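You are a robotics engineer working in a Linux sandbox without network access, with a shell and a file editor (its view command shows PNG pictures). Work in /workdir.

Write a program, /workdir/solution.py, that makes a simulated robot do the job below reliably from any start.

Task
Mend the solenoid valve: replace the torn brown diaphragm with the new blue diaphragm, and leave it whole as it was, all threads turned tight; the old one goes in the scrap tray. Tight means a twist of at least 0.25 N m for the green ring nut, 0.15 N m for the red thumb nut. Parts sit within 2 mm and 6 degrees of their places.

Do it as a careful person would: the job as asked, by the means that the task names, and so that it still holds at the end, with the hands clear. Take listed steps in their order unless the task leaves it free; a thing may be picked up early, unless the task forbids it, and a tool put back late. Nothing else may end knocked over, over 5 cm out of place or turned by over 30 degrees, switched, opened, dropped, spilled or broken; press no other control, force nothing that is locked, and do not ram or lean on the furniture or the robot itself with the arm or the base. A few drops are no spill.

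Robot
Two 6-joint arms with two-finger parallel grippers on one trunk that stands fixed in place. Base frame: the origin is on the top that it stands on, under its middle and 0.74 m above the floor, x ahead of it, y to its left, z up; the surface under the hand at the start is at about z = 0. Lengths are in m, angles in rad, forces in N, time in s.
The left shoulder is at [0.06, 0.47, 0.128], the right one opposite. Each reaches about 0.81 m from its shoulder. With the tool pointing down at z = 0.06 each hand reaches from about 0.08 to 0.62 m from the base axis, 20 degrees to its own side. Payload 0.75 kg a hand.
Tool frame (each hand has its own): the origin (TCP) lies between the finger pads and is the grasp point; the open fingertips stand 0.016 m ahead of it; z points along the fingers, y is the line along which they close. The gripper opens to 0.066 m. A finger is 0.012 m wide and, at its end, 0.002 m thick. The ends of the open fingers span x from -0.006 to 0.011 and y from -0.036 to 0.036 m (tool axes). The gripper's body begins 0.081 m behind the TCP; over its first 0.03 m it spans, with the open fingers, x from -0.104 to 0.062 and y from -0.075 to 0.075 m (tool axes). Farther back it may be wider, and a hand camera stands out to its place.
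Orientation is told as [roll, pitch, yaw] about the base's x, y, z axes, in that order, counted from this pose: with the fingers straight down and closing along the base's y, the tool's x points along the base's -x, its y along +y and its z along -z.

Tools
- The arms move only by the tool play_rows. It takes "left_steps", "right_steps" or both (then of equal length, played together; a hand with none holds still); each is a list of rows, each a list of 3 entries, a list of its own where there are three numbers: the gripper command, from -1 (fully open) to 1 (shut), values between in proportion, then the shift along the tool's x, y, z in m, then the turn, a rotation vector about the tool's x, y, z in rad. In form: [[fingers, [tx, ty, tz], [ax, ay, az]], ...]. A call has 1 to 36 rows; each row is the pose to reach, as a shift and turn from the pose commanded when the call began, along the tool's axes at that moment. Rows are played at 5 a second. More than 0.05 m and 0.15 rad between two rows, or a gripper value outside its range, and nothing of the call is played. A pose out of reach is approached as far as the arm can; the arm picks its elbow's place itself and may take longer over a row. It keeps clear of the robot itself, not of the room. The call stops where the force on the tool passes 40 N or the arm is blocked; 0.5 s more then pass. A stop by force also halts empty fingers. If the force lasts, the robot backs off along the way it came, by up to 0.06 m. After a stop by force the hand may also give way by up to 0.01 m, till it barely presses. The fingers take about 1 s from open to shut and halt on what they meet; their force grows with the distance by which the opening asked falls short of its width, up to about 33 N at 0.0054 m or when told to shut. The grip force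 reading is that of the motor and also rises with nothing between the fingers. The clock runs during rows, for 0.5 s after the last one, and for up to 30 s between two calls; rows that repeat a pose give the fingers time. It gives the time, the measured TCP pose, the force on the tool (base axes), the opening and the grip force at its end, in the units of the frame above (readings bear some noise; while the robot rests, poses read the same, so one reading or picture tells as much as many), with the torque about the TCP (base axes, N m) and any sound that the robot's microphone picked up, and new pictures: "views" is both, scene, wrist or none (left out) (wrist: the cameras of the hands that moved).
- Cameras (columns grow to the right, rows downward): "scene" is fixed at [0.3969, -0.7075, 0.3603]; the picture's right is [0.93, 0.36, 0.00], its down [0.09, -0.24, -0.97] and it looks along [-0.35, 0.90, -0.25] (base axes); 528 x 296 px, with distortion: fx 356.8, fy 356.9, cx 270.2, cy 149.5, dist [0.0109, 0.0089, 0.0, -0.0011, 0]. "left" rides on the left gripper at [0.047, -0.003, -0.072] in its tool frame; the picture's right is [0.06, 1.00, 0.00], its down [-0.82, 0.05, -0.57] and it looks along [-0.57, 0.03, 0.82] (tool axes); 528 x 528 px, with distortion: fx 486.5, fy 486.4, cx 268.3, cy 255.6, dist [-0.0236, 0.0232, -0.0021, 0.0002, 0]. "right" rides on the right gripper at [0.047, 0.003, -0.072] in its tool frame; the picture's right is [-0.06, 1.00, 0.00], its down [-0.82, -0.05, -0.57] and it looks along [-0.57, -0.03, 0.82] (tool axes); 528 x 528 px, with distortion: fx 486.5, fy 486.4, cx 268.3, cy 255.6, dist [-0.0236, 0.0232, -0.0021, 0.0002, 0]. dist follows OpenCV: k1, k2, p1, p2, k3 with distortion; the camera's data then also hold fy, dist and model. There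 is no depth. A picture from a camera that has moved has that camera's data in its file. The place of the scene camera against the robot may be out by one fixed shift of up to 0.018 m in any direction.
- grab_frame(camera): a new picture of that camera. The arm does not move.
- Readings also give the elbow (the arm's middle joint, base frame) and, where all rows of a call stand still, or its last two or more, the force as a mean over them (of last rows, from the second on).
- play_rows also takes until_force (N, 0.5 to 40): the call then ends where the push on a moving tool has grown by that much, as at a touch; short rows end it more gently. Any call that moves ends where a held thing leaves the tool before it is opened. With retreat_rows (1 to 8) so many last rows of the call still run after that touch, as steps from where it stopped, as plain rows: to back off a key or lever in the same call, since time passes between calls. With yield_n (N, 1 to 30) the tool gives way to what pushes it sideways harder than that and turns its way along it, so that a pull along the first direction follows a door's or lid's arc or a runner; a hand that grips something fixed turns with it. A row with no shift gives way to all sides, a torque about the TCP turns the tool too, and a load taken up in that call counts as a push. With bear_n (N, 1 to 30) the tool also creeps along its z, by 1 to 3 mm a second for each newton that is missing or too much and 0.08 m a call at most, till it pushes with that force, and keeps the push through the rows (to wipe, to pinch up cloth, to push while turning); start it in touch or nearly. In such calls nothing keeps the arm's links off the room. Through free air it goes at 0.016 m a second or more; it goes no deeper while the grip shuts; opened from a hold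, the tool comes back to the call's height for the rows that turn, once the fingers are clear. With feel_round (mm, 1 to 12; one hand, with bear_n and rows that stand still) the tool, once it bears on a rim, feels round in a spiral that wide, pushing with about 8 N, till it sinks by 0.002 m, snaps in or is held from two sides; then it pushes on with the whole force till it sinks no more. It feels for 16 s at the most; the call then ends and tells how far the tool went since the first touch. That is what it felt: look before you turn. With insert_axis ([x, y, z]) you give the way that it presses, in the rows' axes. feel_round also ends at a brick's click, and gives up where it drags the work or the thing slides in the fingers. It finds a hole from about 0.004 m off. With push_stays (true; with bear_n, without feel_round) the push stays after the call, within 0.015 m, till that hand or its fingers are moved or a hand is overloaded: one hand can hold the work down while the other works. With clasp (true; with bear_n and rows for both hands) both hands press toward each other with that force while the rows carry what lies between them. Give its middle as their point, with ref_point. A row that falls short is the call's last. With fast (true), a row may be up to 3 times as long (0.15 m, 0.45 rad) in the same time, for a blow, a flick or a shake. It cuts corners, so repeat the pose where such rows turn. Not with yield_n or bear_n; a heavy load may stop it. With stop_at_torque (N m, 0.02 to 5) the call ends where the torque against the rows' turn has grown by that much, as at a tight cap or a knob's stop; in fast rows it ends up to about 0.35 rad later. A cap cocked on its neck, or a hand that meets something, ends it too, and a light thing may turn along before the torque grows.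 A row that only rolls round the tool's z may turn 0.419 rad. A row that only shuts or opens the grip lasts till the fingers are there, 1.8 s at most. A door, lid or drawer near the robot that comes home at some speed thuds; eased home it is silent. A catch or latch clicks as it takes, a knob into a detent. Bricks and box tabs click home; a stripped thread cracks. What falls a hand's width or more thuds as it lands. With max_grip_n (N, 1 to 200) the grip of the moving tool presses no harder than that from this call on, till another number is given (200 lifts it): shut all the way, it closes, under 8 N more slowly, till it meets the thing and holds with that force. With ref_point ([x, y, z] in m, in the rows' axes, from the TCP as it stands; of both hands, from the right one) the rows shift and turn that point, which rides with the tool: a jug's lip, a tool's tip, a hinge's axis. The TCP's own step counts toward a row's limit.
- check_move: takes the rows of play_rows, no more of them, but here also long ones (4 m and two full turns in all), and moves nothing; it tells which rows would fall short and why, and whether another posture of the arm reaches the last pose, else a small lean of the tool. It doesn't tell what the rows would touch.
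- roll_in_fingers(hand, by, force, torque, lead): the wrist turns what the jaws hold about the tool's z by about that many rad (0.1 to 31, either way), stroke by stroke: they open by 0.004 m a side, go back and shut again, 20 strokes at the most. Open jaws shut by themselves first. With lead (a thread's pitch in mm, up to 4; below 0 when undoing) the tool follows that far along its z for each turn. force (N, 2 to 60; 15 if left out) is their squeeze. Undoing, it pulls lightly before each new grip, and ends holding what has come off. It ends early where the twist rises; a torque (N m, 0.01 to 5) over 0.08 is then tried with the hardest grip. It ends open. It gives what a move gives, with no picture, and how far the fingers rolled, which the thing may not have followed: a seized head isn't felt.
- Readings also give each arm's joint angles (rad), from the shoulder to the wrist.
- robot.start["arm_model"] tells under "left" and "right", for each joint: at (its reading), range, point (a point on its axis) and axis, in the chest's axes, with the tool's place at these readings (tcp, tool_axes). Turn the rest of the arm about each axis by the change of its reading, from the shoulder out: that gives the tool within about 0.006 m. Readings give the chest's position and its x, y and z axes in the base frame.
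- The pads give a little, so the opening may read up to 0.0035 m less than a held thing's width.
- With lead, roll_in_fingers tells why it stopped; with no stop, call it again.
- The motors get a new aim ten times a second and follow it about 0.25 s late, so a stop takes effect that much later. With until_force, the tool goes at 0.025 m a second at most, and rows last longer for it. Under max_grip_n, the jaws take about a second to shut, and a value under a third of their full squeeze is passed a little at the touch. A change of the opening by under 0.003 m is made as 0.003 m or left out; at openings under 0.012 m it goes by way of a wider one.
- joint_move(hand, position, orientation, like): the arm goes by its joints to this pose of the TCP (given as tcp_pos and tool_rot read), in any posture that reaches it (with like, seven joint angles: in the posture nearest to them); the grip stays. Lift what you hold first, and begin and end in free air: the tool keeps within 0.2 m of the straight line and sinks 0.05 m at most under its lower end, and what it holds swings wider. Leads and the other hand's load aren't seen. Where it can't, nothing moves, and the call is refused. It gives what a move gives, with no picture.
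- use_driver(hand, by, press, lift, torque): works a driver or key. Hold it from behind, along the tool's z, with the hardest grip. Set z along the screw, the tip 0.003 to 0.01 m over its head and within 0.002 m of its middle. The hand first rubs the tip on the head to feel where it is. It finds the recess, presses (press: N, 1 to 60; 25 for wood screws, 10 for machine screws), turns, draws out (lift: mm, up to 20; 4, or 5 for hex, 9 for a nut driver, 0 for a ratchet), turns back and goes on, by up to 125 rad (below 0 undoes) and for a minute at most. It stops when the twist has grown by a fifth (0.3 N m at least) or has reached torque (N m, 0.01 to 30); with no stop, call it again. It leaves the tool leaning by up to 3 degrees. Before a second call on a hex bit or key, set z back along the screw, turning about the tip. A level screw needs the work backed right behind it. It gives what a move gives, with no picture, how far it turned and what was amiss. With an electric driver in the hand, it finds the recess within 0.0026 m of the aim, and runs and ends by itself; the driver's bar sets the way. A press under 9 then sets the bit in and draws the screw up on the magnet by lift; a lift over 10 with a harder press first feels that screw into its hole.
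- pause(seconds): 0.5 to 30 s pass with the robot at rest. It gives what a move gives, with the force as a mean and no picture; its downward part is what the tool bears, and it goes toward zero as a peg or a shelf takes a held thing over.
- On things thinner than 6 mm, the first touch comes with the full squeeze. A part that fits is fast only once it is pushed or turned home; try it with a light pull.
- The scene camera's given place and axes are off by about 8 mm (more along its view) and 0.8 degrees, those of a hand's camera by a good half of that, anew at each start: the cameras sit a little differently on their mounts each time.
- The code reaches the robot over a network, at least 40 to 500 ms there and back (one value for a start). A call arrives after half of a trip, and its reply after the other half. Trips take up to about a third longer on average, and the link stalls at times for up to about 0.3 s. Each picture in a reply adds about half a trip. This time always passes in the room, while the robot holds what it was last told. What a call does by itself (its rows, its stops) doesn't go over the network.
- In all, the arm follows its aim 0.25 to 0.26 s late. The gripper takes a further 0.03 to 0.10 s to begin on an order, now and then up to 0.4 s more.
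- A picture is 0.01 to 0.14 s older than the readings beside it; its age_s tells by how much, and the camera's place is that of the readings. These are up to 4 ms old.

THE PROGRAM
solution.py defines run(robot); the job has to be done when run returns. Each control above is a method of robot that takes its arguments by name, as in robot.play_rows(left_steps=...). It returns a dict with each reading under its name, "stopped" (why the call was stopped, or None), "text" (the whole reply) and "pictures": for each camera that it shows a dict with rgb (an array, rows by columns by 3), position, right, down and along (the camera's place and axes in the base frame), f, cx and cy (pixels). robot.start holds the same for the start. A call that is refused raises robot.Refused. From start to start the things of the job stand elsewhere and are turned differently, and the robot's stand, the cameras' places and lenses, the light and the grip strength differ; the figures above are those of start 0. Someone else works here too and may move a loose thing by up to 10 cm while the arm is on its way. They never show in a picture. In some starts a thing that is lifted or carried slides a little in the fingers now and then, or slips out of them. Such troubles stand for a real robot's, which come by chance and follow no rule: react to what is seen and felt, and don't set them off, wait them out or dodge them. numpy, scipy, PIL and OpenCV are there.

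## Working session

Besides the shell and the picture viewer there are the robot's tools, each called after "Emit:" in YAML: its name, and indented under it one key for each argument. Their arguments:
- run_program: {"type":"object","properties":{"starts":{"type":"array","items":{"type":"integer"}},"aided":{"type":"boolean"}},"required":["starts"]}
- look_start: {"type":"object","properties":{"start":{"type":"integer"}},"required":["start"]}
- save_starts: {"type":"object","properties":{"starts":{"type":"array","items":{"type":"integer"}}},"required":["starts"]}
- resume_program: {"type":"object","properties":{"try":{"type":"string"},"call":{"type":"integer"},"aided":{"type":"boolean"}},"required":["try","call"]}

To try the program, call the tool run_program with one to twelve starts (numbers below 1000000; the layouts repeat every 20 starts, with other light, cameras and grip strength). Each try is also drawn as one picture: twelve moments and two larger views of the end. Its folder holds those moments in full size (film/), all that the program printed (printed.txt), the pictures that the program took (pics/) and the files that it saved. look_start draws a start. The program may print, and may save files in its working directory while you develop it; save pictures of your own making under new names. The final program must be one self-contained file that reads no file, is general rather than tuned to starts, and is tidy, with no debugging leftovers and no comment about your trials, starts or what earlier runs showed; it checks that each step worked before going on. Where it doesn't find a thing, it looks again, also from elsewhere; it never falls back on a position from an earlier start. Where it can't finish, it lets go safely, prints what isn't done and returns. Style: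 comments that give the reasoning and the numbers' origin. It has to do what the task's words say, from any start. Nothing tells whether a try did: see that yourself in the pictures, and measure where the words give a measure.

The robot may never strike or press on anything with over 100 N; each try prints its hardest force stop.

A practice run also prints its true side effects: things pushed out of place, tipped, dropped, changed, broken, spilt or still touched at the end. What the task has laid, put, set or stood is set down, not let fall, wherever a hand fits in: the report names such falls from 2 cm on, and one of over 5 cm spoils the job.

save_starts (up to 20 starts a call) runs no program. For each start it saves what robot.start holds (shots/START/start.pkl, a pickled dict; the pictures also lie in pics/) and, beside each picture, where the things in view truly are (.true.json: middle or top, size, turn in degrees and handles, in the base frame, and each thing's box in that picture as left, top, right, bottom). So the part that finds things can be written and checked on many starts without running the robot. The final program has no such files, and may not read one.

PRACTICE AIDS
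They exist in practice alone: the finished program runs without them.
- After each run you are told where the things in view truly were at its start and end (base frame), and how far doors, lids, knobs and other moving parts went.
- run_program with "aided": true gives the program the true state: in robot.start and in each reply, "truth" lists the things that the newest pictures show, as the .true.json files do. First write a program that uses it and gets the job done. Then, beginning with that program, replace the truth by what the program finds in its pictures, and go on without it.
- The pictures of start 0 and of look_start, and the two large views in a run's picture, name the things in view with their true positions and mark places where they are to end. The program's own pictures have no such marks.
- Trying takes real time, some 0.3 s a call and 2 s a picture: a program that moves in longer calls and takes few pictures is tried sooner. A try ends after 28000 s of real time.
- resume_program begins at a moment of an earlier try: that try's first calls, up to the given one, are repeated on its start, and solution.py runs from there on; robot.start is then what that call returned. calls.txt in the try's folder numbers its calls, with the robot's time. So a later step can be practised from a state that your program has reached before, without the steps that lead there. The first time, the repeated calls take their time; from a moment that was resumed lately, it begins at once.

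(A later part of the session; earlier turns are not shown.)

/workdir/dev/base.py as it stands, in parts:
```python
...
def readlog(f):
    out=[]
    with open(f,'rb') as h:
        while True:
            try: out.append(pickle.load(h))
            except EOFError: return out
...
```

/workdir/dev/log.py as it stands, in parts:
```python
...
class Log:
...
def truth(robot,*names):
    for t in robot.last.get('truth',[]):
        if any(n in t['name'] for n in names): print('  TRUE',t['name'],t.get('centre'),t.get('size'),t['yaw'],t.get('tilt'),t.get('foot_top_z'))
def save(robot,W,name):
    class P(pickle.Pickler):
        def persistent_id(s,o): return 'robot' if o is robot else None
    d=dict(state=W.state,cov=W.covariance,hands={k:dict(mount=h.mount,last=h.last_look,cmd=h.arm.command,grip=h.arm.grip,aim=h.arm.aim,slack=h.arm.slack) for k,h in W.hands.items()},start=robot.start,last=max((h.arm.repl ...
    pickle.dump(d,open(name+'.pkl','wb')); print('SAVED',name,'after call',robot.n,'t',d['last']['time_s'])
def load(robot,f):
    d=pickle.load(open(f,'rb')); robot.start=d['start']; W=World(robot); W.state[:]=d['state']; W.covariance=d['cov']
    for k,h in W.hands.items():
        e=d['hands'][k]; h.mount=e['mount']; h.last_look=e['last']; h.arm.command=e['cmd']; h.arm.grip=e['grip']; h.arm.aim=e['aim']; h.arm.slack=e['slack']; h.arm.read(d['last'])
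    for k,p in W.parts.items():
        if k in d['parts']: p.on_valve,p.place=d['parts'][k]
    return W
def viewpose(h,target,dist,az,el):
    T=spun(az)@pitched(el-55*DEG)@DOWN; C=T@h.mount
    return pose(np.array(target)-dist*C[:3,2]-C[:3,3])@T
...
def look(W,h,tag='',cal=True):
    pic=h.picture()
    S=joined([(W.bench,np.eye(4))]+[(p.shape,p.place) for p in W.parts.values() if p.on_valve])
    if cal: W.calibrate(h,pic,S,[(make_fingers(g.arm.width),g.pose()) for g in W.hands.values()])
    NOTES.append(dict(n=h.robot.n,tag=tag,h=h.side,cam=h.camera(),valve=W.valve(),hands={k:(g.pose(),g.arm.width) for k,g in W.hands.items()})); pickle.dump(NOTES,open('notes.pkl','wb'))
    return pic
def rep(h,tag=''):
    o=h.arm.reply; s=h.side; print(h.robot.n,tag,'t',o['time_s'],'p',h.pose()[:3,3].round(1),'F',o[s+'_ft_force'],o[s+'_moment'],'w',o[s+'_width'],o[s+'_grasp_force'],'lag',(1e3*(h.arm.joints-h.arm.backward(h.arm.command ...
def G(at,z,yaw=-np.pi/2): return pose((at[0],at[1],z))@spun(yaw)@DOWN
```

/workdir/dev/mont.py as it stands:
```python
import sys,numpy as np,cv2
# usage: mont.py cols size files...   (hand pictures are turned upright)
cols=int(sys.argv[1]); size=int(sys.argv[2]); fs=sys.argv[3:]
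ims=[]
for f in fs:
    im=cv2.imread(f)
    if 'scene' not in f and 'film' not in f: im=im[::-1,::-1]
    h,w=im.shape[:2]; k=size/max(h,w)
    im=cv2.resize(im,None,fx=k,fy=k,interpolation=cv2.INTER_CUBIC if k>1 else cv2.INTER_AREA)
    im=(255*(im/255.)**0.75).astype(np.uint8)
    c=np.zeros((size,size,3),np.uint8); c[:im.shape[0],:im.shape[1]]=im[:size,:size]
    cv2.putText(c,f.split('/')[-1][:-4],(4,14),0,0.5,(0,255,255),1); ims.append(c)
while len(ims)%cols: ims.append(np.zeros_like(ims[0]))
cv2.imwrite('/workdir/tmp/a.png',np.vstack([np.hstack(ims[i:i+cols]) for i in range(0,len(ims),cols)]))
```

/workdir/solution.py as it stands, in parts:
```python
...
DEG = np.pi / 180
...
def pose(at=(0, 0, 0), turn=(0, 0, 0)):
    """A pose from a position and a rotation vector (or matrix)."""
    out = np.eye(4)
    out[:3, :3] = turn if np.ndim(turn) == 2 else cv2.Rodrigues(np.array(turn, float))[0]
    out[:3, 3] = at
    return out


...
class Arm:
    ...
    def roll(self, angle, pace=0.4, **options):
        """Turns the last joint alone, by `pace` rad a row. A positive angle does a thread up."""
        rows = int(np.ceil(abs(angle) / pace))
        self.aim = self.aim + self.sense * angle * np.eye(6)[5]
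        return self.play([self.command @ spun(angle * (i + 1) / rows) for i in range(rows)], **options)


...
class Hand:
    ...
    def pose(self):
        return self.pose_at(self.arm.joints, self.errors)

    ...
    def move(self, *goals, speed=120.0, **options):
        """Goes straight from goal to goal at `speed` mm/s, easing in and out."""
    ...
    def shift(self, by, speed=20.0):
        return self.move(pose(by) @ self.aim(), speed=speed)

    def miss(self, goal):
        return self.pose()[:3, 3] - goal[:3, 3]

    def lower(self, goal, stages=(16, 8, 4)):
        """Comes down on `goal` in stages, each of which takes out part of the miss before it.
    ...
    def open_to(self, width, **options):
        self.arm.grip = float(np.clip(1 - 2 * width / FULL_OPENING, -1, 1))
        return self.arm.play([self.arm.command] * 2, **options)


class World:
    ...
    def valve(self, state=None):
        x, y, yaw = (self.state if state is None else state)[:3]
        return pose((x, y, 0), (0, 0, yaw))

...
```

Emit:
run_program:
  starts: [1]
  aided: true

```text
start 1: the program ran to its end; ended at 282 s after 169 calls; force stops 0; side effects: none; picture: runs/022_start1/film.png
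truly, at the start (base frame, m): new blue diaphragm middle [0.289, 0.274, 0.013], turned 39.0 degrees; grey valve bonnet middle [0.25, 0.0, 0.097], turned -90.0 degrees; solenoid coil middle [0.25, -0.009, 0.11], turned -90.0 degrees; green ring nut middle [0.25, 0.0, 0.065], turned -90.0 degrees; red thumb nut middle [0.25, 0.0, 0.13], turned -90.0 degrees; scrap tray top [0.139, -0.252, 0.004], turned -56.0 degrees; leaflet middle [0.513, -0.024, 0.133], turned -110.0 degrees; scrap tray middle [0.139, -0.252, 0.018], turned -56.0 degrees
truly, at the end (base frame, m): new blue diaphragm middle [0.289, 0.274, 0.013], turned 39.0 degrees; grey valve bonnet middle [0.25, 0.0, 0.097], turned -90.0 degrees; solenoid coil middle [0.25, -0.009, 0.11], turned -90.0 degrees; green ring nut middle [0.25, 0.0, 0.065], turned -90.0 degrees; red thumb nut middle [0.25, 0.0, 0.13], turned -90.0 degrees; scrap tray top [0.139, -0.252, 0.004], turned -56.0 degrees; scrap tray middle [0.139, -0.252, 0.018], turned -56.0 degrees; leaflet middle [0.513, -0.024, 0.133], turned -110.0 degrees
 cal right 37.2 0.94 748 [-12.2  -5.8   6.1] [-0.68  2.01 -0.81]
 cal right 2.5 0.92 813 [-0.1 -0.3 -1.2] [-0.07 -0.02  0.02]
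 cal right 2.4 0.68 641 [0.3 1.  0.1] [ 0.21  0.18 -0.15]
 cal right 2.6 0.86 581 [1.5 0.8 0.8] [ 0.23 -0.19 -0.14]
 cal left 36.9 0.93 754 [-1.8  2.3 -6.2] [ 3.28  1.37 -4.25]
 cal left 2.4 0.96 878 [ 0.4 -0.2 -0.4] [-0.13  0.1  -0.22]
 cal left 2.4 0.79 757 [-0.7  0.5  0.2] [ 0.23 -0.    0.09]
 cal left 2.5 0.94 611 [-1.4  1.6 -0.5] [0.42 0.2  0.22]
[[-0.1  0.3  0.8  0.1  0.2  0.9 -0.2 -0.1  0.1]
 [-0.4 -0.4 -0.5 -0.1 -0.9  0.7  0.1  0.   0. ]
 [ 0.4  0.2 -0.4 -0.7  0.6 -1.4 -0.1 -0.1  0.3]
 [-0.6  0.7 -0.6  0.1  1.2 -0.  -0.1 -0.1  0.2]
 [-0.8  0.3  0.7 -0.3 -0.7  1.4  0.  -0.2  0.1]
 [ 0.2 -0.3 -0.9  0.2 -0.3  0.5 -0.4 -0.1  0.1]
 [ 0.2  0.1 -0.   0.8 -0.1  0.  -0.2  0.   0.1]
 [ 0.1 -0.8  0.  -0.9  0.1 -0.  -0.1 -0.2  0.2]
 [-0.3 -0.4 -0.5  0.4 -0.1 -0.2 -0.1 -0.1  0.3]
 [ 0.9  0.1 -0.1  1.  -1.2 -0.1 -0.2  0.   0.2]
 [ 0.7  0.6 -0.6  0.5 -0.9 -1.1 -0.1 -0.1  0.3]
 [ 1.   0.   0.9  0.6 -0.3  0.2 -0.3 -0.1  0.2]]
[[ 0.7 -0.2  1.2  0.4  0.3  2.7  0.3  0.1  0.2]
 [-1.2  0.3 -2.  -1.1  0.4 -1.2  0.2  0.2  0. ]
 [ 0.9  0.4 -1.6  1.   0.2 -1.2  0.  -0.   0.1]
 [-0.2  0.6 -0.6  0.4 -0.2 -2.4  0.1  0.1 -0.1]
 [-1.1 -0.4 -0.2 -0.8 -0.4 -0.1  0.1 -0.   0.2]
 [-0.4 -0.2 -0.3 -0.  -1.   0.2  0.1  0.   0.1]
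 [-0.4  0.4 -0.6 -0.5  0.7 -1.3  0.2  0.2  0. ]
 [-1.3 -0.6 -3.2 -0.  -0.4 -2.7  0.1  0.  -0.1]
 [ 0.2 -0.7  0.1  0.1 -0.7  1.2 -0.1  0.1  0.4]
 [-0.5 -2.3 -0.4 -0.3 -1.1 -0.6  0.1  0.   0.2]
 [-0.6 -0.3 -0.6 -0.3 -0.8 -0.3 -0.  -0.1  0.1]
 [-0.3  0.1 -0.8 -0.   0.6 -0.3  0.1  0.1  0.1]]
[0.651 0.612 0.919 0.56  0.626 1.176 0.156 0.109 0.115]
 cal left 2.2 0.91 649 [ 0.1  0.7 -0.2] [-0.17  0.03 -0.06]
 cal left 1.9 0.94 637 [-0.6  1.4 -0.2] [ 0.31  0.1  -0.01]
 cal left 2.0 0.84 652 [-0.3 -0.1  0.4] [-0.25  0.21  0.09]
 cal left 1.6 0.90 672 [-0.   0.1 -0.1] [-0.    0.04 -0.06]
[[-0.028  0.001 -0.002  0.054  0.02   0.049 -0.011  0.009 -0.006 -0.082 -0.417  0.249 -0.136 -0.002 -0.001  0.     0.357  0.226  0.394  0.003 -0.001 -0.001]
 [-0.001  0.023 -0.017 -0.029  0.031 -0.014 -0.022  0.025 -0.005 -0.087  0.398  0.74  -0.71   0.003  0.002  0.002 -0.032 -0.24   0.258 -0.002 -0.001 -0.   ]]
SAVED s0 after call 169 t 281.9
```

```bash
cd /workdir && cat >> dev/log.py <<'EOF'
def centre(L,g,across=0.8,height=1.5):
    for i in range(5):
        m=L.miss(g)
        if np.hypot(*m[:2])<across and abs(m[2])<height: break
        L.shift(-0.7*m)
    return i
EOF
cat > dev/e10.py <<'EOF'
def run(robot):
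    robot=Log(robot); W=load(robot,'/workdir/runs/022_start1/s0.pkl')
    L=W.hands['left']; R=W.hands['right']; A=L.arm
    v=W.valve()[:3,3]; y0=-np.pi/2-0.9; z=75
    L.move(G(v,170,y0)); L.lower(G(v,95,y0)); L.shift((0,0,z-95))
    for i in range(20):
        n=centre(L,G(v,z,y0)); m=L.miss(G(v,z)); L.open_to(0,max_grip_n=200); A.roll(-1.8,0.3); z+=0.8; print(n,m.round(1),L.miss(G(v,z)).round(1),A.width)
        z0=L.pose()[2,3]; L.shift((0,0,4)); up=L.pose()[2,3]-z0; rep(L,'up %.1f'%up); truth(robot,'ring','coil')
        if up>2.8: break
        L.shift((0,0,-3.2)); L.open_to(66); A.roll(1.8)
    look(W,R); look(W,L,cal=False)
    save(robot,W,'s5')
EOF
cat src/*.py dev/log.py dev/e10.py > solution.py; tail -1 runs/022_start1/calls.txt
```

```text
169 282.0 s grab_frame
```

Emit:
resume_program:
  try: "runs/022_start1"
  call: 169
  aided: true

```text
start 1: the program ran to its end; ended at 397 s after 92 calls; force stops 0; side effects: tv ring is still touched; picture: runs/023_start1/film.png
truly, at the start (base frame, m): new blue diaphragm middle [0.289, 0.274, 0.013], turned 39.0 degrees; grey valve bonnet middle [0.25, 0.0, 0.097], turned -90.0 degrees; solenoid coil middle [0.25, -0.009, 0.11], turned -90.0 degrees; green ring nut middle [0.25, 0.0, 0.065], turned -90.0 degrees; red thumb nut middle [0.25, 0.0, 0.13], turned -90.0 degrees; scrap tray top [0.139, -0.252, 0.004], turned -56.0 degrees; leaflet middle [0.513, -0.024, 0.133], turned -110.0 degrees; scrap tray middle [0.139, -0.252, 0.018], turned -56.0 degrees
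truly, at the end (base frame, m): new blue diaphragm middle [0.289, 0.274, 0.013], turned 39.0 degrees; grey valve bonnet middle [0.25, 0.0, 0.097], turned -90.0 degrees; solenoid coil middle [0.25, -0.009, 0.11], turned -90.0 degrees; green ring nut middle [0.25, 0.0, 0.08], turned -41.0 degrees; red thumb nut middle [0.25, 0.0, 0.13], turned -90.0 degrees; scrap tray top [0.139, -0.252, 0.004], turned -56.0 degrees; scrap tray middle [0.139, -0.252, 0.018], turned -56.0 degrees; leaflet middle [0.513, -0.024, 0.133], turned -110.0 degrees
-1.5] [-0.1  0.3 -1.8] 58.8
37 up 0.2 t 332.9 p [249.8   0.3  77.4] F [-3.7, 7.9, -22.7] [-0.04, -0.18, -0.08] w 0.0588 32.9 lag [ -1.  48.  32.  -1. -20.  -8.]
  TRUE solenoid coil [0.25, -0.009, 0.11] [0.052, 0.031, 0.026] -90.0 0 [0.097, 0.124]
  TRUE green ring nut [0.25, 0.0, 0.069] [0.061, 0.061, 0.018] 65.0 0 [0.06, 0.078]
4 [ 1.  -1.6 -0.1] [ 1.7 -0.9 -0.5] 59.4
48 up 0.1 t 345.8 p [251.6  -0.9  79.4] F [-0.2, 0.6, -17.3] [0.2, -0.15, -0.01] w 0.0594 33.0 lag [ -2.  48.  22.  -4. -16.  -2.]
  TRUE solenoid coil [0.25, -0.009, 0.11] [0.052, 0.031, 0.026] -90.0 0 [0.097, 0.124]
  TRUE green ring nut [0.25, 0.0, 0.07] [0.061, 0.061, 0.018] 170.0 0 [0.061, 0.079]
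3 [ 0.6 -0.5 -0.4] [ 0.7 -0.1 -0.6] 59.6
57 up 0.1 t 356.8 p [250.6  -0.1  80.1] F [-2.6, 10.1, -20.1] [-0.34, -0.31, -0.08] w 0.0596 32.4 lag [ -3.  46.  24.  -5. -15.  -6.]
  TRUE solenoid coil [0.25, -0.009, 0.11] [0.052, 0.031, 0.026] -90.0 0 [0.097, 0.124]
  TRUE green ring nut [0.25, 0.0, 0.071] [0.061, 0.061, 0.018] -87.0 0 [0.062, 0.08]
1 [-0.5  0.6 -1.3] [ 0.1  0.4 -0.8] 58.8
64 up -0.0 t 365.3 p [250.    0.4  80.6] F [-3.4, 7.9, -16.7] [-0.5, -0.39, -0.1] w 0.0588 33.1 lag [ -0.  49.  31.   0. -18.  -3.]
  TRUE solenoid coil [0.25, -0.009, 0.11] [0.052, 0.031, 0.026] -90.0 0 [0.097, 0.124]
  TRUE green ring nut [0.25, 0.0, 0.072] [0.061, 0.061, 0.018] 18.0 0 [0.063, 0.081]
1 [ 0.1  0.6 -0.5] [ 0.5 -0.1 -0.7] 59.9
71 up -0.0 t 374.4 p [250.4  -0.1  81.5] F [-2.2, 7.1, -19.4] [-0.56, -0.17, -0.03] w 0.0599 32.9 lag [ -5.  54.  26.  -1. -14.  -8.]
  TRUE solenoid coil [0.25, -0.009, 0.11] [0.052, 0.031, 0.026] -90.0 0 [0.097, 0.124]
  TRUE green ring nut [0.25, 0.0, 0.073] [0.061, 0.061, 0.018] 121.0 0 [0.064, 0.082]
4 [ 0.1  1.2 -1.3] [-0.2  0.9 -1.4] 59.4
82 up 1.7 t 387.1 p [249.1   1.1  83.3] F [-6.2, 20.0, -22.3] [-0.47, -0.35, -0.1] w 0.0591 32.1 lag [ -5.  46.  27.  -0. -11.  -3.]
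  TRUE solenoid coil [0.25, -0.009, 0.11] [0.052, 0.031, 0.026] -90.0 0 [0.097, 0.124]
  TRUE green ring nut [0.25, 0.0, 0.074] [0.061, 0.061, 0.018] -144.0 0 [0.065, 0.083]
2 [ 0.1  0.4 -0.9] [ 0.2 -0.1 -2.7] 59.6
90 up 6.7 t 396.5 p [250.2   0.1  87.8] F [-1.0, 2.9, -9.1] [-0.37, -0.22, -0.08] w 0.0596 32.9 lag [ -0.  38.  29.  -1. -17.  -3.]
  TRUE solenoid coil [0.25, -0.009, 0.11] [0.052, 0.031, 0.026] -90.0 0 [0.097, 0.124]
  TRUE green ring nut [0.25, 0.0, 0.08] [0.061, 0.061, 0.018] -41.0 0 [0.071, 0.09]
 cal right 0.4 0.73 512 [-0.2  0.2  0.4] [-0.01  0.04 -0.04]
SAVED s5 after call 92 t 396.5
```

```bash
cd /workdir && grep -v coil runs/023_start1/printed.txt | head -14 | cut -c1-200; cat > dev/e13.py <<'EOF'
def run(robot):
    robot=Log(robot); W=load(robot,'/workdir/runs/023_start1/s5.pkl')
    L=W.hands['left']; R=W.hands['right']; A=L.arm
    v=W.valve()[:3,3]; names=('ring','coil','bonnet','thumb','spring','diaph')
    L.shift((0,0,-5)); L.open_to(66); truth(robot,'ring'); L.shift((0,0,70),60); L.open_to(46); L.move(G(v,150)); L.lower(G(v,118)); rep(L); L.open_to(0); rep(L); look(W,L,cal=False)
    for p in W.parts.values(): p.on_valve=False
    for dz in (15,20,35):
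        L.shift((0,0,dz)); rep(L); look(W,R); truth(robot,*names)
    look(W,L,cal=False)
    P=(130,190)
    L.move(G(P,188),G(P,100)); L.lower(G(P,70)); L.shift((0,0,-15)); rep(L); look(W,R,cal=False); truth(robot,*names[:3]); L.open_to(50); truth(robot,*names[:3]); L.move(G(P,120),speed=50); look(W,L,cal=False)
    L.open_to(66); L.move(G(P,150),G(v,150)); look(W,L); L.move(G(v,115)); look(W,L); truth(robot,*names)
    for d,az,el in ((130,-1.57,35),(150,-0.8,45),(150,-2.3,45),(130,-1.57,80)):
        L.move(viewpose(L,v+[0,0,70],d,az,el*DEG)); look(W,L)
    L.move(G(v,150)); look(W,R)
    save(robot,W,'s6')
EOF
cat src/*.py dev/log.py dev/e13.py > solution.py; tail -1 runs/023_start1/calls.txt
```

```text
0 [-0.7  0.1 -1.1] [ 1.1 -0.3 -2.1] 59.4
9 up 0.1 t 297.1 p [251.   -0.3  73.8] F [0.4, 4.4, -17.9] [-0.5, -0.25, -0.12] w 0.0594 32.7 lag [ -2.  46.  31.  -5. -25.  -8.]
  TRUE green ring nut [0.25, 0.0, 0.066] [0.061, 0.061, 0.018] 13.0 0 [0.057, 0.075]
1 [-0.1  0.2 -0.4] [ 0.4  0.1 -0.3] 59.9
16 up -0.0 t 306.2 p [250.4   0.   76.2] F [-4.2, 12.5, -15.4] [-0.58, -0.21, -0.09] w 0.0599 32.7 lag [ -2.  49.  29.  -2. -19.  -2.]
  TRUE green ring nut [0.25, 0.0, 0.067] [0.061, 0.061, 0.018] 116.0 0 [0.058, 0.076]
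0 [ 0.1  0.1 -0.4] [ 0.7  0.3 -0.4] 58.8
22 up 0.1 t 314.1 p [250.7   0.2  77.1] F [-3.9, 13.1, -22.0] [0.05, -0.05, 0.0] w 0.0588 33.4 lag [ -3.  48.  29.  -2. -19.  -5.]
  TRUE green ring nut [0.25, 0.0, 0.068] [0.061, 0.061, 0.018] -141.0 0 [0.059, 0.077]
3 [ 0.4 -0.7 -0.9] [ 0.8 -0.1 -1.6] 59.9
31 up 0.8 t 324.7 p [250.3   0.1  77.4] F [-2.3, 7.7, -21.3] [0.06, -0.08, -0.06] w 0.0599 32.9 lag [ -2.  47.  31.  -3. -20.  -1.]
  TRUE green ring nut [0.25, 0.0, 0.068] [0.061, 0.061, 0.018] -38.0 0 [0.059, 0.078]
0 [ 0.4  0.5 -1.5] [-0.1  0.3 -1.8] 58.8
37 up 0.2 t 332.9 p [249.8   0.3  77.4] F [-3.7, 7.9, -22.7] [-0.04, -0.18, -0.08] w 0.0588 32.9 lag [ -1.  48.  32.  -1. -20.  -8.]
261 396.8 s grab_frame
```

Emit:
resume_program:
  try: "runs/023_start1"
  call: 261
  aided: true

```text
start 1: the program ran to its end; ended at 455 s after 43 calls; force stops 0; side effects: none; picture: runs/024_start1/film.png
truly, at the start (base frame, m): new blue diaphragm middle [0.289, 0.274, 0.013], turned 39.0 degrees; grey valve bonnet middle [0.25, 0.0, 0.097], turned -90.0 degrees; solenoid coil middle [0.25, -0.009, 0.11], turned -90.0 degrees; green ring nut middle [0.25, 0.0, 0.065], turned -90.0 degrees; red thumb nut middle [0.25, 0.0, 0.13], turned -90.0 degrees; scrap tray top [0.139, -0.252, 0.004], turned -56.0 degrees; leaflet middle [0.513, -0.024, 0.133], turned -110.0 degrees; scrap tray middle [0.139, -0.252, 0.018], turned -56.0 degrees
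truly, at the end (base frame, m): new blue diaphragm middle [0.289, 0.274, 0.013], turned 39.0 degrees; white backing plate middle [0.25, 0.0, 0.067], turned -90.0 degrees; valve spring middle [0.25, 0.0, 0.083], turned -90.0 degrees; grey valve bonnet middle [0.132, 0.19, 0.036], turned -90.0 degrees; solenoid coil middle [0.132, 0.181, 0.049], turned -90.0 degrees; green ring nut middle [0.132, 0.19, 0.009], turned -41.0 degrees; red thumb nut middle [0.132, 0.19, 0.069], turned -90.0 degrees; torn brown diaphragm middle [0.25, 0.0, 0.071], turned -90.0 degrees; scrap tray top [0.139, -0.252, 0.004], turned -56.0 degrees; scrap tray middle [0.139, -0.252, 0.018], turned -56.0 degrees; leaflet middle [0.513, -0.024, 0.133], turned -110.0 degrees
0.01]
  TRUE new blue diaphragm [0.289, 0.274, 0.013] [0.044, 0.044, 0.026] 39.0 0 [0.0, 0.026]
  TRUE valve spring [0.25, 0.0, 0.083] [0.018, 0.017, 0.019] -90.0 0 [0.074, 0.093]
  TRUE grey valve bonnet [0.252, 0.002, 0.165] [0.052, 0.052, 0.071] -90.0 0 [0.129, 0.201]
  TRUE solenoid coil [0.252, -0.008, 0.179] [0.052, 0.031, 0.026] -90.0 0 [0.165, 0.192]
  TRUE green ring nut [0.252, 0.001, 0.133] [0.061, 0.061, 0.018] -42.0 0 [0.124, 0.142]
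  TRUE red thumb nut [0.252, 0.002, 0.198] [0.025, 0.024, 0.013] -90.0 0 [0.192, 0.205]
  TRUE torn brown diaphragm [0.25, 0.0, 0.071] [0.044, 0.044, 0.026] -90.0 0 [0.058, 0.084]
24  t 429.0 p [130.2 189.5  56.2] F [1.5, -3.6, 12.3] [0.58, 0.36, 0.02] w 0.0305 32.7 lag [-0. -4.  2.  0.  1.  4.]
  TRUE valve spring [0.25, 0.0, 0.083] [0.018, 0.017, 0.019] -90.0 0 [0.074, 0.093]
  TRUE grey valve bonnet [0.132, 0.19, 0.035] [0.052, 0.052, 0.071] -90.0 0 [0.0, 0.071]
  TRUE solenoid coil [0.132, 0.181, 0.049] [0.052, 0.031, 0.026] -90.0 0 [0.036, 0.062]
  TRUE green ring nut [0.132, 0.19, 0.009] [0.061, 0.061, 0.018] -41.0 0 [0.0, 0.018]
  TRUE valve spring [0.25, 0.0, 0.083] [0.018, 0.017, 0.019] -90.0 0 [0.074, 0.093]
  TRUE grey valve bonnet [0.132, 0.19, 0.036] [0.052, 0.052, 0.071] -90.0 0 [0.0, 0.071]
  TRUE solenoid coil [0.132, 0.181, 0.049] [0.052, 0.031, 0.026] -90.0 0 [0.036, 0.063]
  TRUE green ring nut [0.132, 0.19, 0.009] [0.061, 0.061, 0.018] -41.0 0 [0.0, 0.018]
 cal left 0.7 0.82 491 [-0.2  0.5  0.2] [0.03 0.05 0.08]
 cal left 0.7 0.80 517 [-0.4  0.1  0.2] [-0.04  0.05  0.  ]
  TRUE new blue diaphragm [0.289, 0.274, 0.013] [0.044, 0.044, 0.026] 39.0 0 [0.0, 0.026]
  TRUE valve spring [0.25, 0.0, 0.083] [0.018, 0.017, 0.019] -90.0 0 [0.074, 0.093]
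  TRUE grey valve bonnet [0.132, 0.19, 0.036] [0.052, 0.052, 0.071] -90.0 0 [0.0, 0.071]
  TRUE solenoid coil [0.132, 0.181, 0.049] [0.052, 0.031, 0.026] -90.0 0 [0.036, 0.063]
  TRUE green ring nut [0.132, 0.19, 0.009] [0.061, 0.061, 0.018] -41.0 0 [0.0, 0.018]
  TRUE red thumb nut [0.132, 0.19, 0.069] [0.025, 0.024, 0.013] -90.0 0 [0.062, 0.075]
  TRUE torn brown diaphragm [0.25, 0.0, 0.071] [0.044, 0.044, 0.026] -90.0 0 [0.058, 0.084]
 cal left 1.2 0.67 507 [ 0.3  0.6 -0.1] [ 0.2   0.01 -0.01]
 cal left 1.4 0.71 519 [-0.2  0.3  0. ] [0.08 0.14 0.14]
 cal left 1.7 0.66 556 [-0.4 -0.1  0.4] [-0.08  0.08  0.07]
 cal left 1.6 0.85 659 [-0.2 -0.4  0.3] [-0.28  0.16  0.01]
 cal right 0.4 0.78 468 [ 0. -0.  0.] [-0.02 -0.01 -0.01]
SAVED s6 after call 43 t 455.0
```

```bash
cd /workdir && python dev/mont.py 4 480 $(ls runs/024_start1/pics/*.png | tail -12); python - <<'EOF'
import sys; sys.path.insert(0,'/workdir/dev')
from base import readlog
for t in readlog('/workdir/runs/024_start1/log.pkl')[-1][2]['truth']:
    if any(k in t['name'] for k in('plate','spring','torn')): print(t)
EOF
```

```text
{'name': 'white backing plate', 'centre': [0.25, 0.0, 0.067], 'size': [0.034, 0.032, 0.013], 'yaw': -90.0, 'tilt': 0, 'foot_top_z': [0.061, 0.074]}
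{'name': 'valve spring', 'centre': [0.25, 0.0, 0.083], 'size': [0.018, 0.017, 0.019], 'yaw': -90.0, 'tilt': 0, 'foot_top_z': [0.074, 0.093]}
{'name': 'torn brown diaphragm', 'centre': [0.25, 0.0, 0.071], 'size': [0.044, 0.044, 0.026], 'yaw': -90.0, 'tilt': 0, 'foot_top_z': [0.058, 0.084]}
```

View /workdir/tmp/a.png

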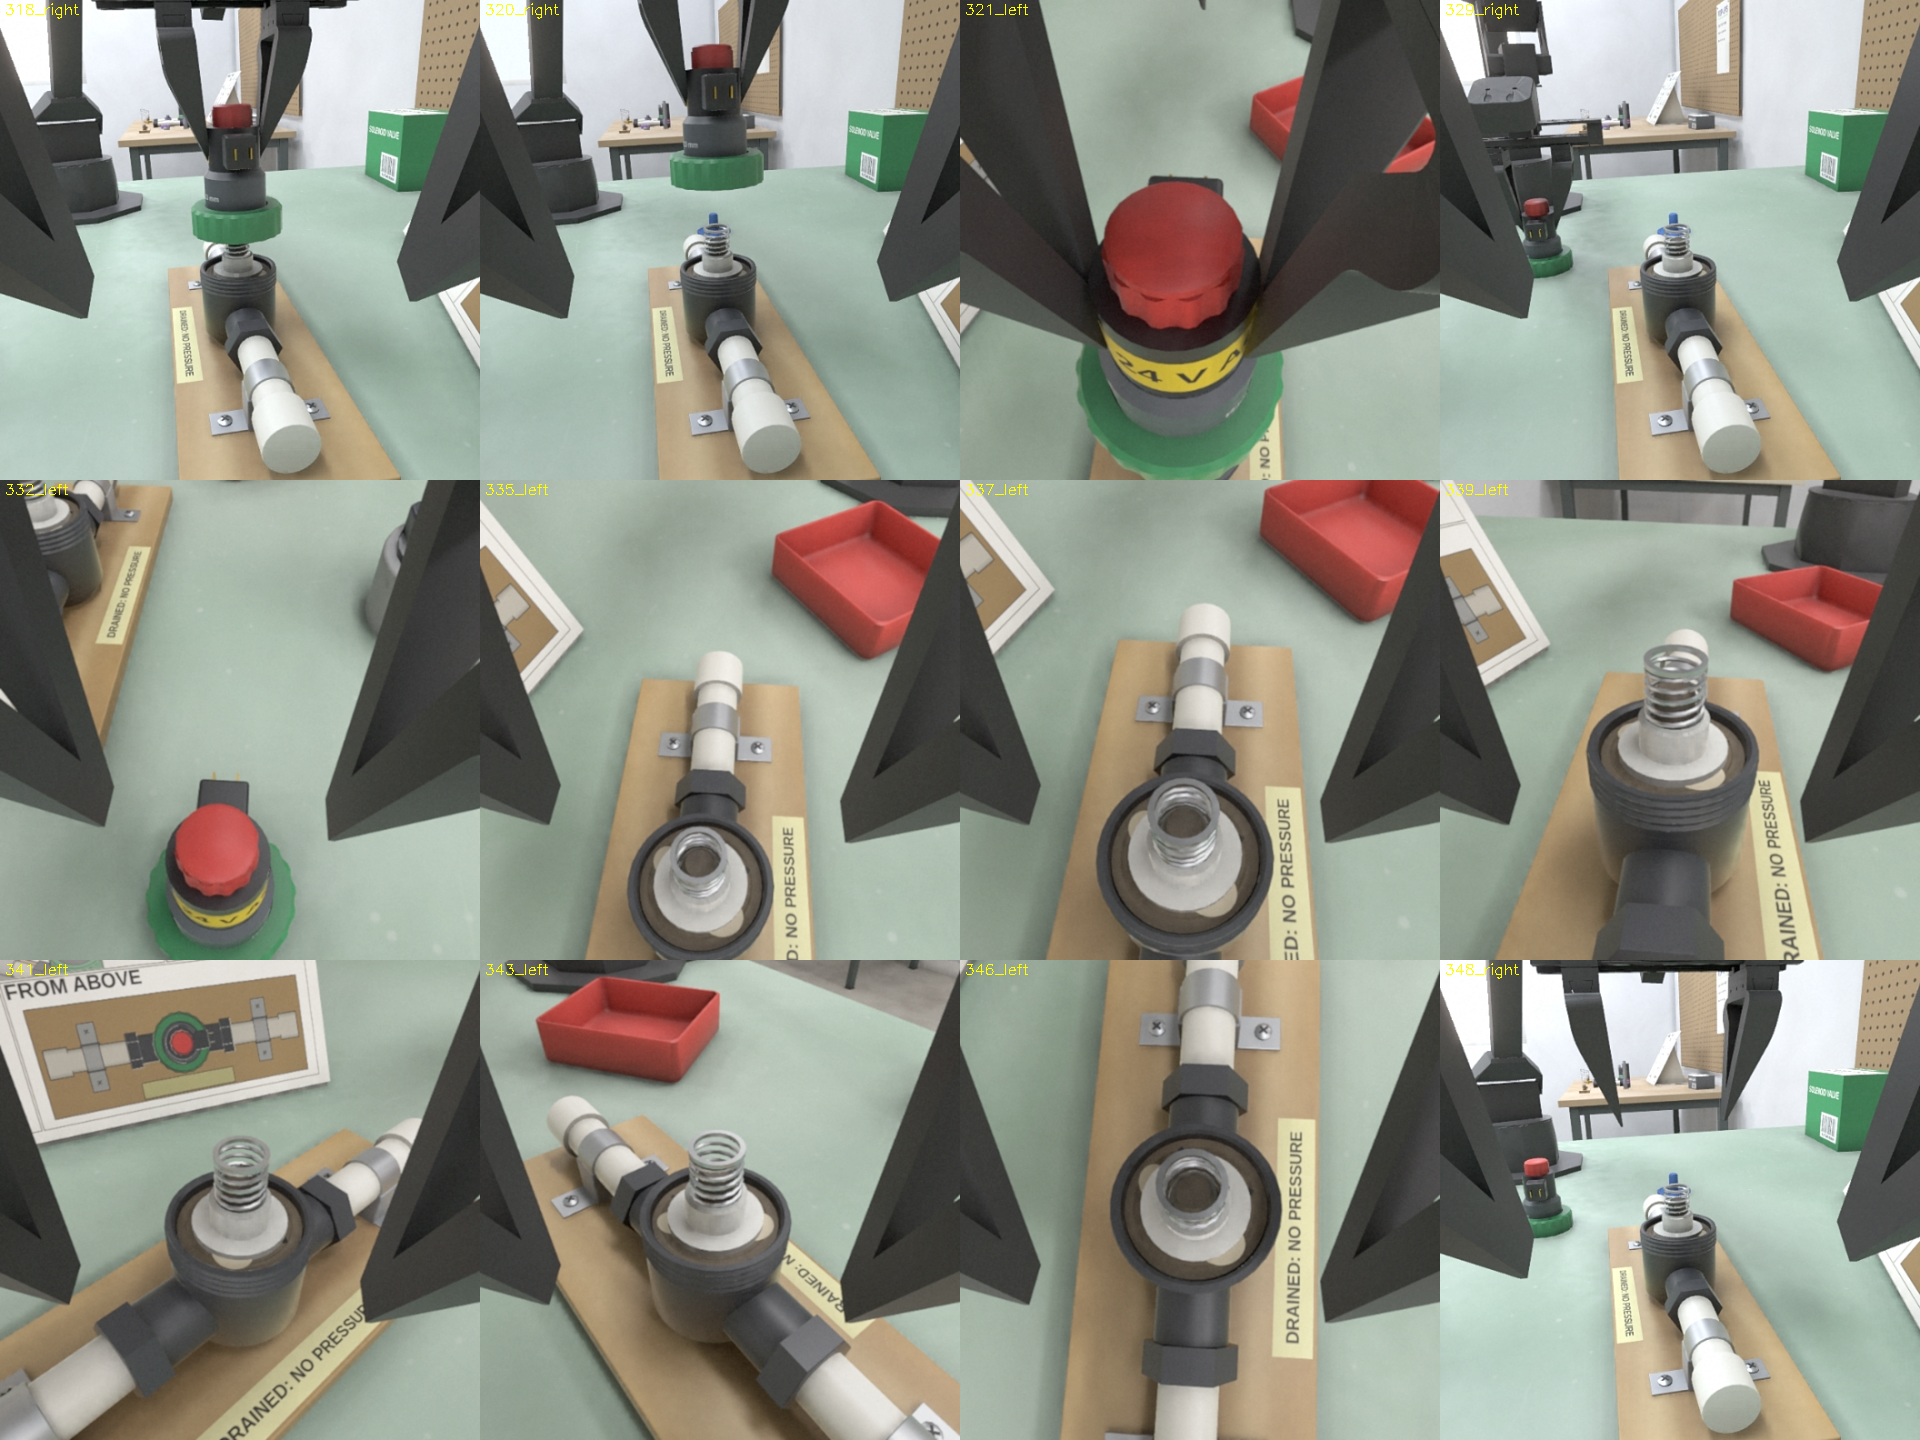

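```bash
cd /workdir && cat > dev/e14.py <<'EOF'
def run(robot):
    robot=Log(robot); W=load(robot,'/workdir/runs/024_start1/s6.pkl')
    L=W.hands['left']; R=W.hands['right']; A=L.arm
    v=W.valve()[:3,3]
    def views(at,z,tag,cal,az0=-1.57):
        for d,az,el in ((130,0,40),(140,0.8,50),(130,-0.8,70)):
            L.move(viewpose(L,(at[0],at[1],z),d,az+az0,el*DEG)); look(W,L,tag,cal)
    for name,z,foot,w,P in (('spring',93,74,34,(210,220)),('plate',81,61,34,(230,170)),('torn',80,58,28,(340,200))):
        L.open_to(w); L.move(G(v,135)); L.lower(G(v,z)); rep(L); look(W,L,name+' open',0); L.open_to(0,max_grip_n=20); rep(L); truth(robot,name)
        L.shift((0,0,40)); rep(L); look(W,L,name+' held',0); look(W,R,name+' held'); truth(robot,name)
        L.move(G(P,z+40),G(P,z-foot+40)); L.lower(G(P,z-foot+8)); look(W,L,name+' held',0); L.shift((0,0,-8)); rep(L); L.open_to(w); L.open_to(66); truth(robot,name)
        L.move(G(P,60)); look(W,L,name+' table',0); views(P,10,name+' table',0); L.move(G(P,135),G(v,135)); look(W,L,name+' gone'); views(v,65,name+' gone',1)
    save(robot,W,'s7')
EOF
cat src/*.py dev/log.py dev/e14.py > solution.py; tail -1 runs/024_start1/calls.txt
```

```text
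304 455.1 s grab_frame
```

Emit:
resume_program:
  try: "runs/024_start1"
  call: 304
  aided: true

```text
start 1: the program ran to its end; ended at 613 s after 108 calls; force stops 0; side effects: none; picture: runs/025_start1/film.png
truly, at the start (base frame, m): new blue diaphragm middle [0.289, 0.274, 0.013], turned 39.0 degrees; grey valve bonnet middle [0.25, 0.0, 0.097], turned -90.0 degrees; solenoid coil middle [0.25, -0.009, 0.11], turned -90.0 degrees; green ring nut middle [0.25, 0.0, 0.065], turned -90.0 degrees; red thumb nut middle [0.25, 0.0, 0.13], turned -90.0 degrees; scrap tray top [0.139, -0.252, 0.004], turned -56.0 degrees; leaflet middle [0.513, -0.024, 0.133], turned -110.0 degrees; scrap tray middle [0.139, -0.252, 0.018], turned -56.0 degrees
truly, at the end (base frame, m): new blue diaphragm middle [0.289, 0.274, 0.013], turned 39.0 degrees; white backing plate middle [0.232, 0.168, 0.007], turned -89.0 degrees; valve spring middle [0.212, 0.221, 0.01], turned -90.0 degrees; grey valve bonnet middle [0.132, 0.19, 0.036], turned -90.0 degrees; solenoid coil middle [0.132, 0.181, 0.049], turned -90.0 degrees; green ring nut middle [0.132, 0.19, 0.009], turned -41.0 degrees; red thumb nut middle [0.132, 0.19, 0.069], turned -90.0 degrees; torn brown diaphragm middle [0.341, 0.199, 0.013], turned -91.0 degrees; scrap tray top [0.139, -0.252, 0.004], turned -56.0 degrees; scrap tray middle [0.139, -0.252, 0.018], turned -56.0 degrees; leaflet middle [0.513, -0.024, 0.133], turned -110.0 degrees
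20.6  19.1] F [1.7, -4.0, 7.6] [0.33, 0.22, 0.06] w 0.0162 18.2 lag [-3. -3.  1. -2.  5.  1.]
  TRUE valve spring [0.212, 0.221, 0.01] [0.018, 0.017, 0.019] -90.0 0 [0.0, 0.019]
 cal left 1.3 0.80 516 [0.1 0.6 0.1] [ 0.04  0.05 -0.02]
 cal left 1.1 0.71 556 [-0.3  0.3  0. ] [ 0.16 -0.01  0.04]
 cal left 1.4 0.70 519 [-0.1  0.4 -0. ] [0.08 0.09 0.08]
 cal left 1.6 0.72 638 [-0.4 -0.2  0.2] [-0.19  0.39  0.05]
42  t 516.1 p [250.1   0.8  79.7] F [-1.0, 2.6, 3.4] [0.43, 0.09, -0.02] w 0.0336 0.0 lag [-3.  5.  8. -1. -0. -2.]
44  t 517.8 p [250.8   0.9  79.1] F [-2.5, 10.2, 2.6] [0.1, 0.01, -0.03] w 0.0193 18.8 lag [-4.  7.  7. -0. -1. -1.]
  TRUE white backing plate [0.251, 0.0, 0.067] [0.034, 0.032, 0.013] -89.0 0 [0.061, 0.074]
45  t 520.6 p [250.4   0.5 123.8] F [-1.7, 3.1, -8.7] [-0.37, -0.24, -0.01] w 0.0193 19.4 lag [-2. 39. 21. -3. -6. -2.]
 cal right 0.4 0.79 467 [0. 0. 0.] [-0.02 -0.   -0.03]
  TRUE white backing plate [0.25, 0.0, 0.112] [0.034, 0.032, 0.013] -89.0 0 [0.106, 0.119]
54  t 530.2 p [229.7 169.3  20.2] F [1.8, -3.2, 6.4] [0.35, 0.26, 0.06] w 0.0193 19.4 lag [ 3.  2. -3. -7.  6. 11.]
  TRUE white backing plate [0.232, 0.168, 0.007] [0.034, 0.032, 0.013] -89.0 0 [0.0, 0.013]
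 cal left 1.4 0.80 524 [0.2 0.5 0. ] [-0.01 -0.02  0.06]
 cal left 1.1 0.70 559 [-0.6  0.1  0. ] [0.18 0.02 0.06]
 cal left 1.3 0.70 512 [ 0.5  0.2 -0.3] [0.09 0.06 0.05]
 cal left 1.6 0.73 632 [-0.4 -0.1  0.4] [-0.13  0.36  0.  ]
78  t 569.5 p [250.6  -0.4  80.6] F [2.3, -6.7, 6.4] [0.44, 0.05, -0.01] w 0.0272 0.1 lag [-6.  3. -0. -2.  3.  1.]
80  t 571.2 p [250.4  -0.8  78.7] F [3.6, -7.1, 5.9] [0.44, 0.13, 0.02] w 0.009 20.6 lag [-5.  6.  1. -3. -0. -2.]
  TRUE torn brown diaphragm [0.25, 0.0, 0.071] [0.044, 0.044, 0.026] -91.0 0 [0.058, 0.084]
81  t 574.1 p [248.5  -1.2 120.1] F [-0.9, 2.8, -9.0] [-0.36, -0.11, -0.02] w 0.009 21.2 lag [-3. 45. 15.  2. -4. -5.]
 cal right 0.4 0.78 469 [0. 0. 0.] [-0.02 -0.   -0.01]
  TRUE torn brown diaphragm [0.249, 0.0, 0.113] [0.044, 0.044, 0.026] -91.0 0 [0.1, 0.126]
90  t 584.1 p [339.6 199.   21.9] F [3.2, -2.9, 5.6] [0.26, 0.3, 0.04] w 0.009 20.8 lag [-3.  1.  0. -3.  2.  3.]
  TRUE torn brown diaphragm [0.341, 0.199, 0.013] [0.044, 0.044, 0.026] -91.0 0 [0.0, 0.026]
 cal left 1.4 0.82 519 [0.2 0.2 0.1] [-0.06 -0.06  0.05]
 cal left 1.1 0.71 550 [-0.2  0.3 -0.1] [0.18 0.09 0.11]
 cal left 1.3 0.69 520 [-0.1 -0.  -0.3] [0.04 0.09 0.01]
 cal left 1.5 0.71 634 [-0.2  0.1  0.5] [-0.15  0.31  0.07]
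SAVED s7 after call 108 t 612.9
```

```bash
cd /workdir && ls runs/025_start1/pics/*.png | wc -l; python dev/mont.py 6 330 $(ls runs/025_start1/pics/*.png | tail -36)
```

```text
37
```

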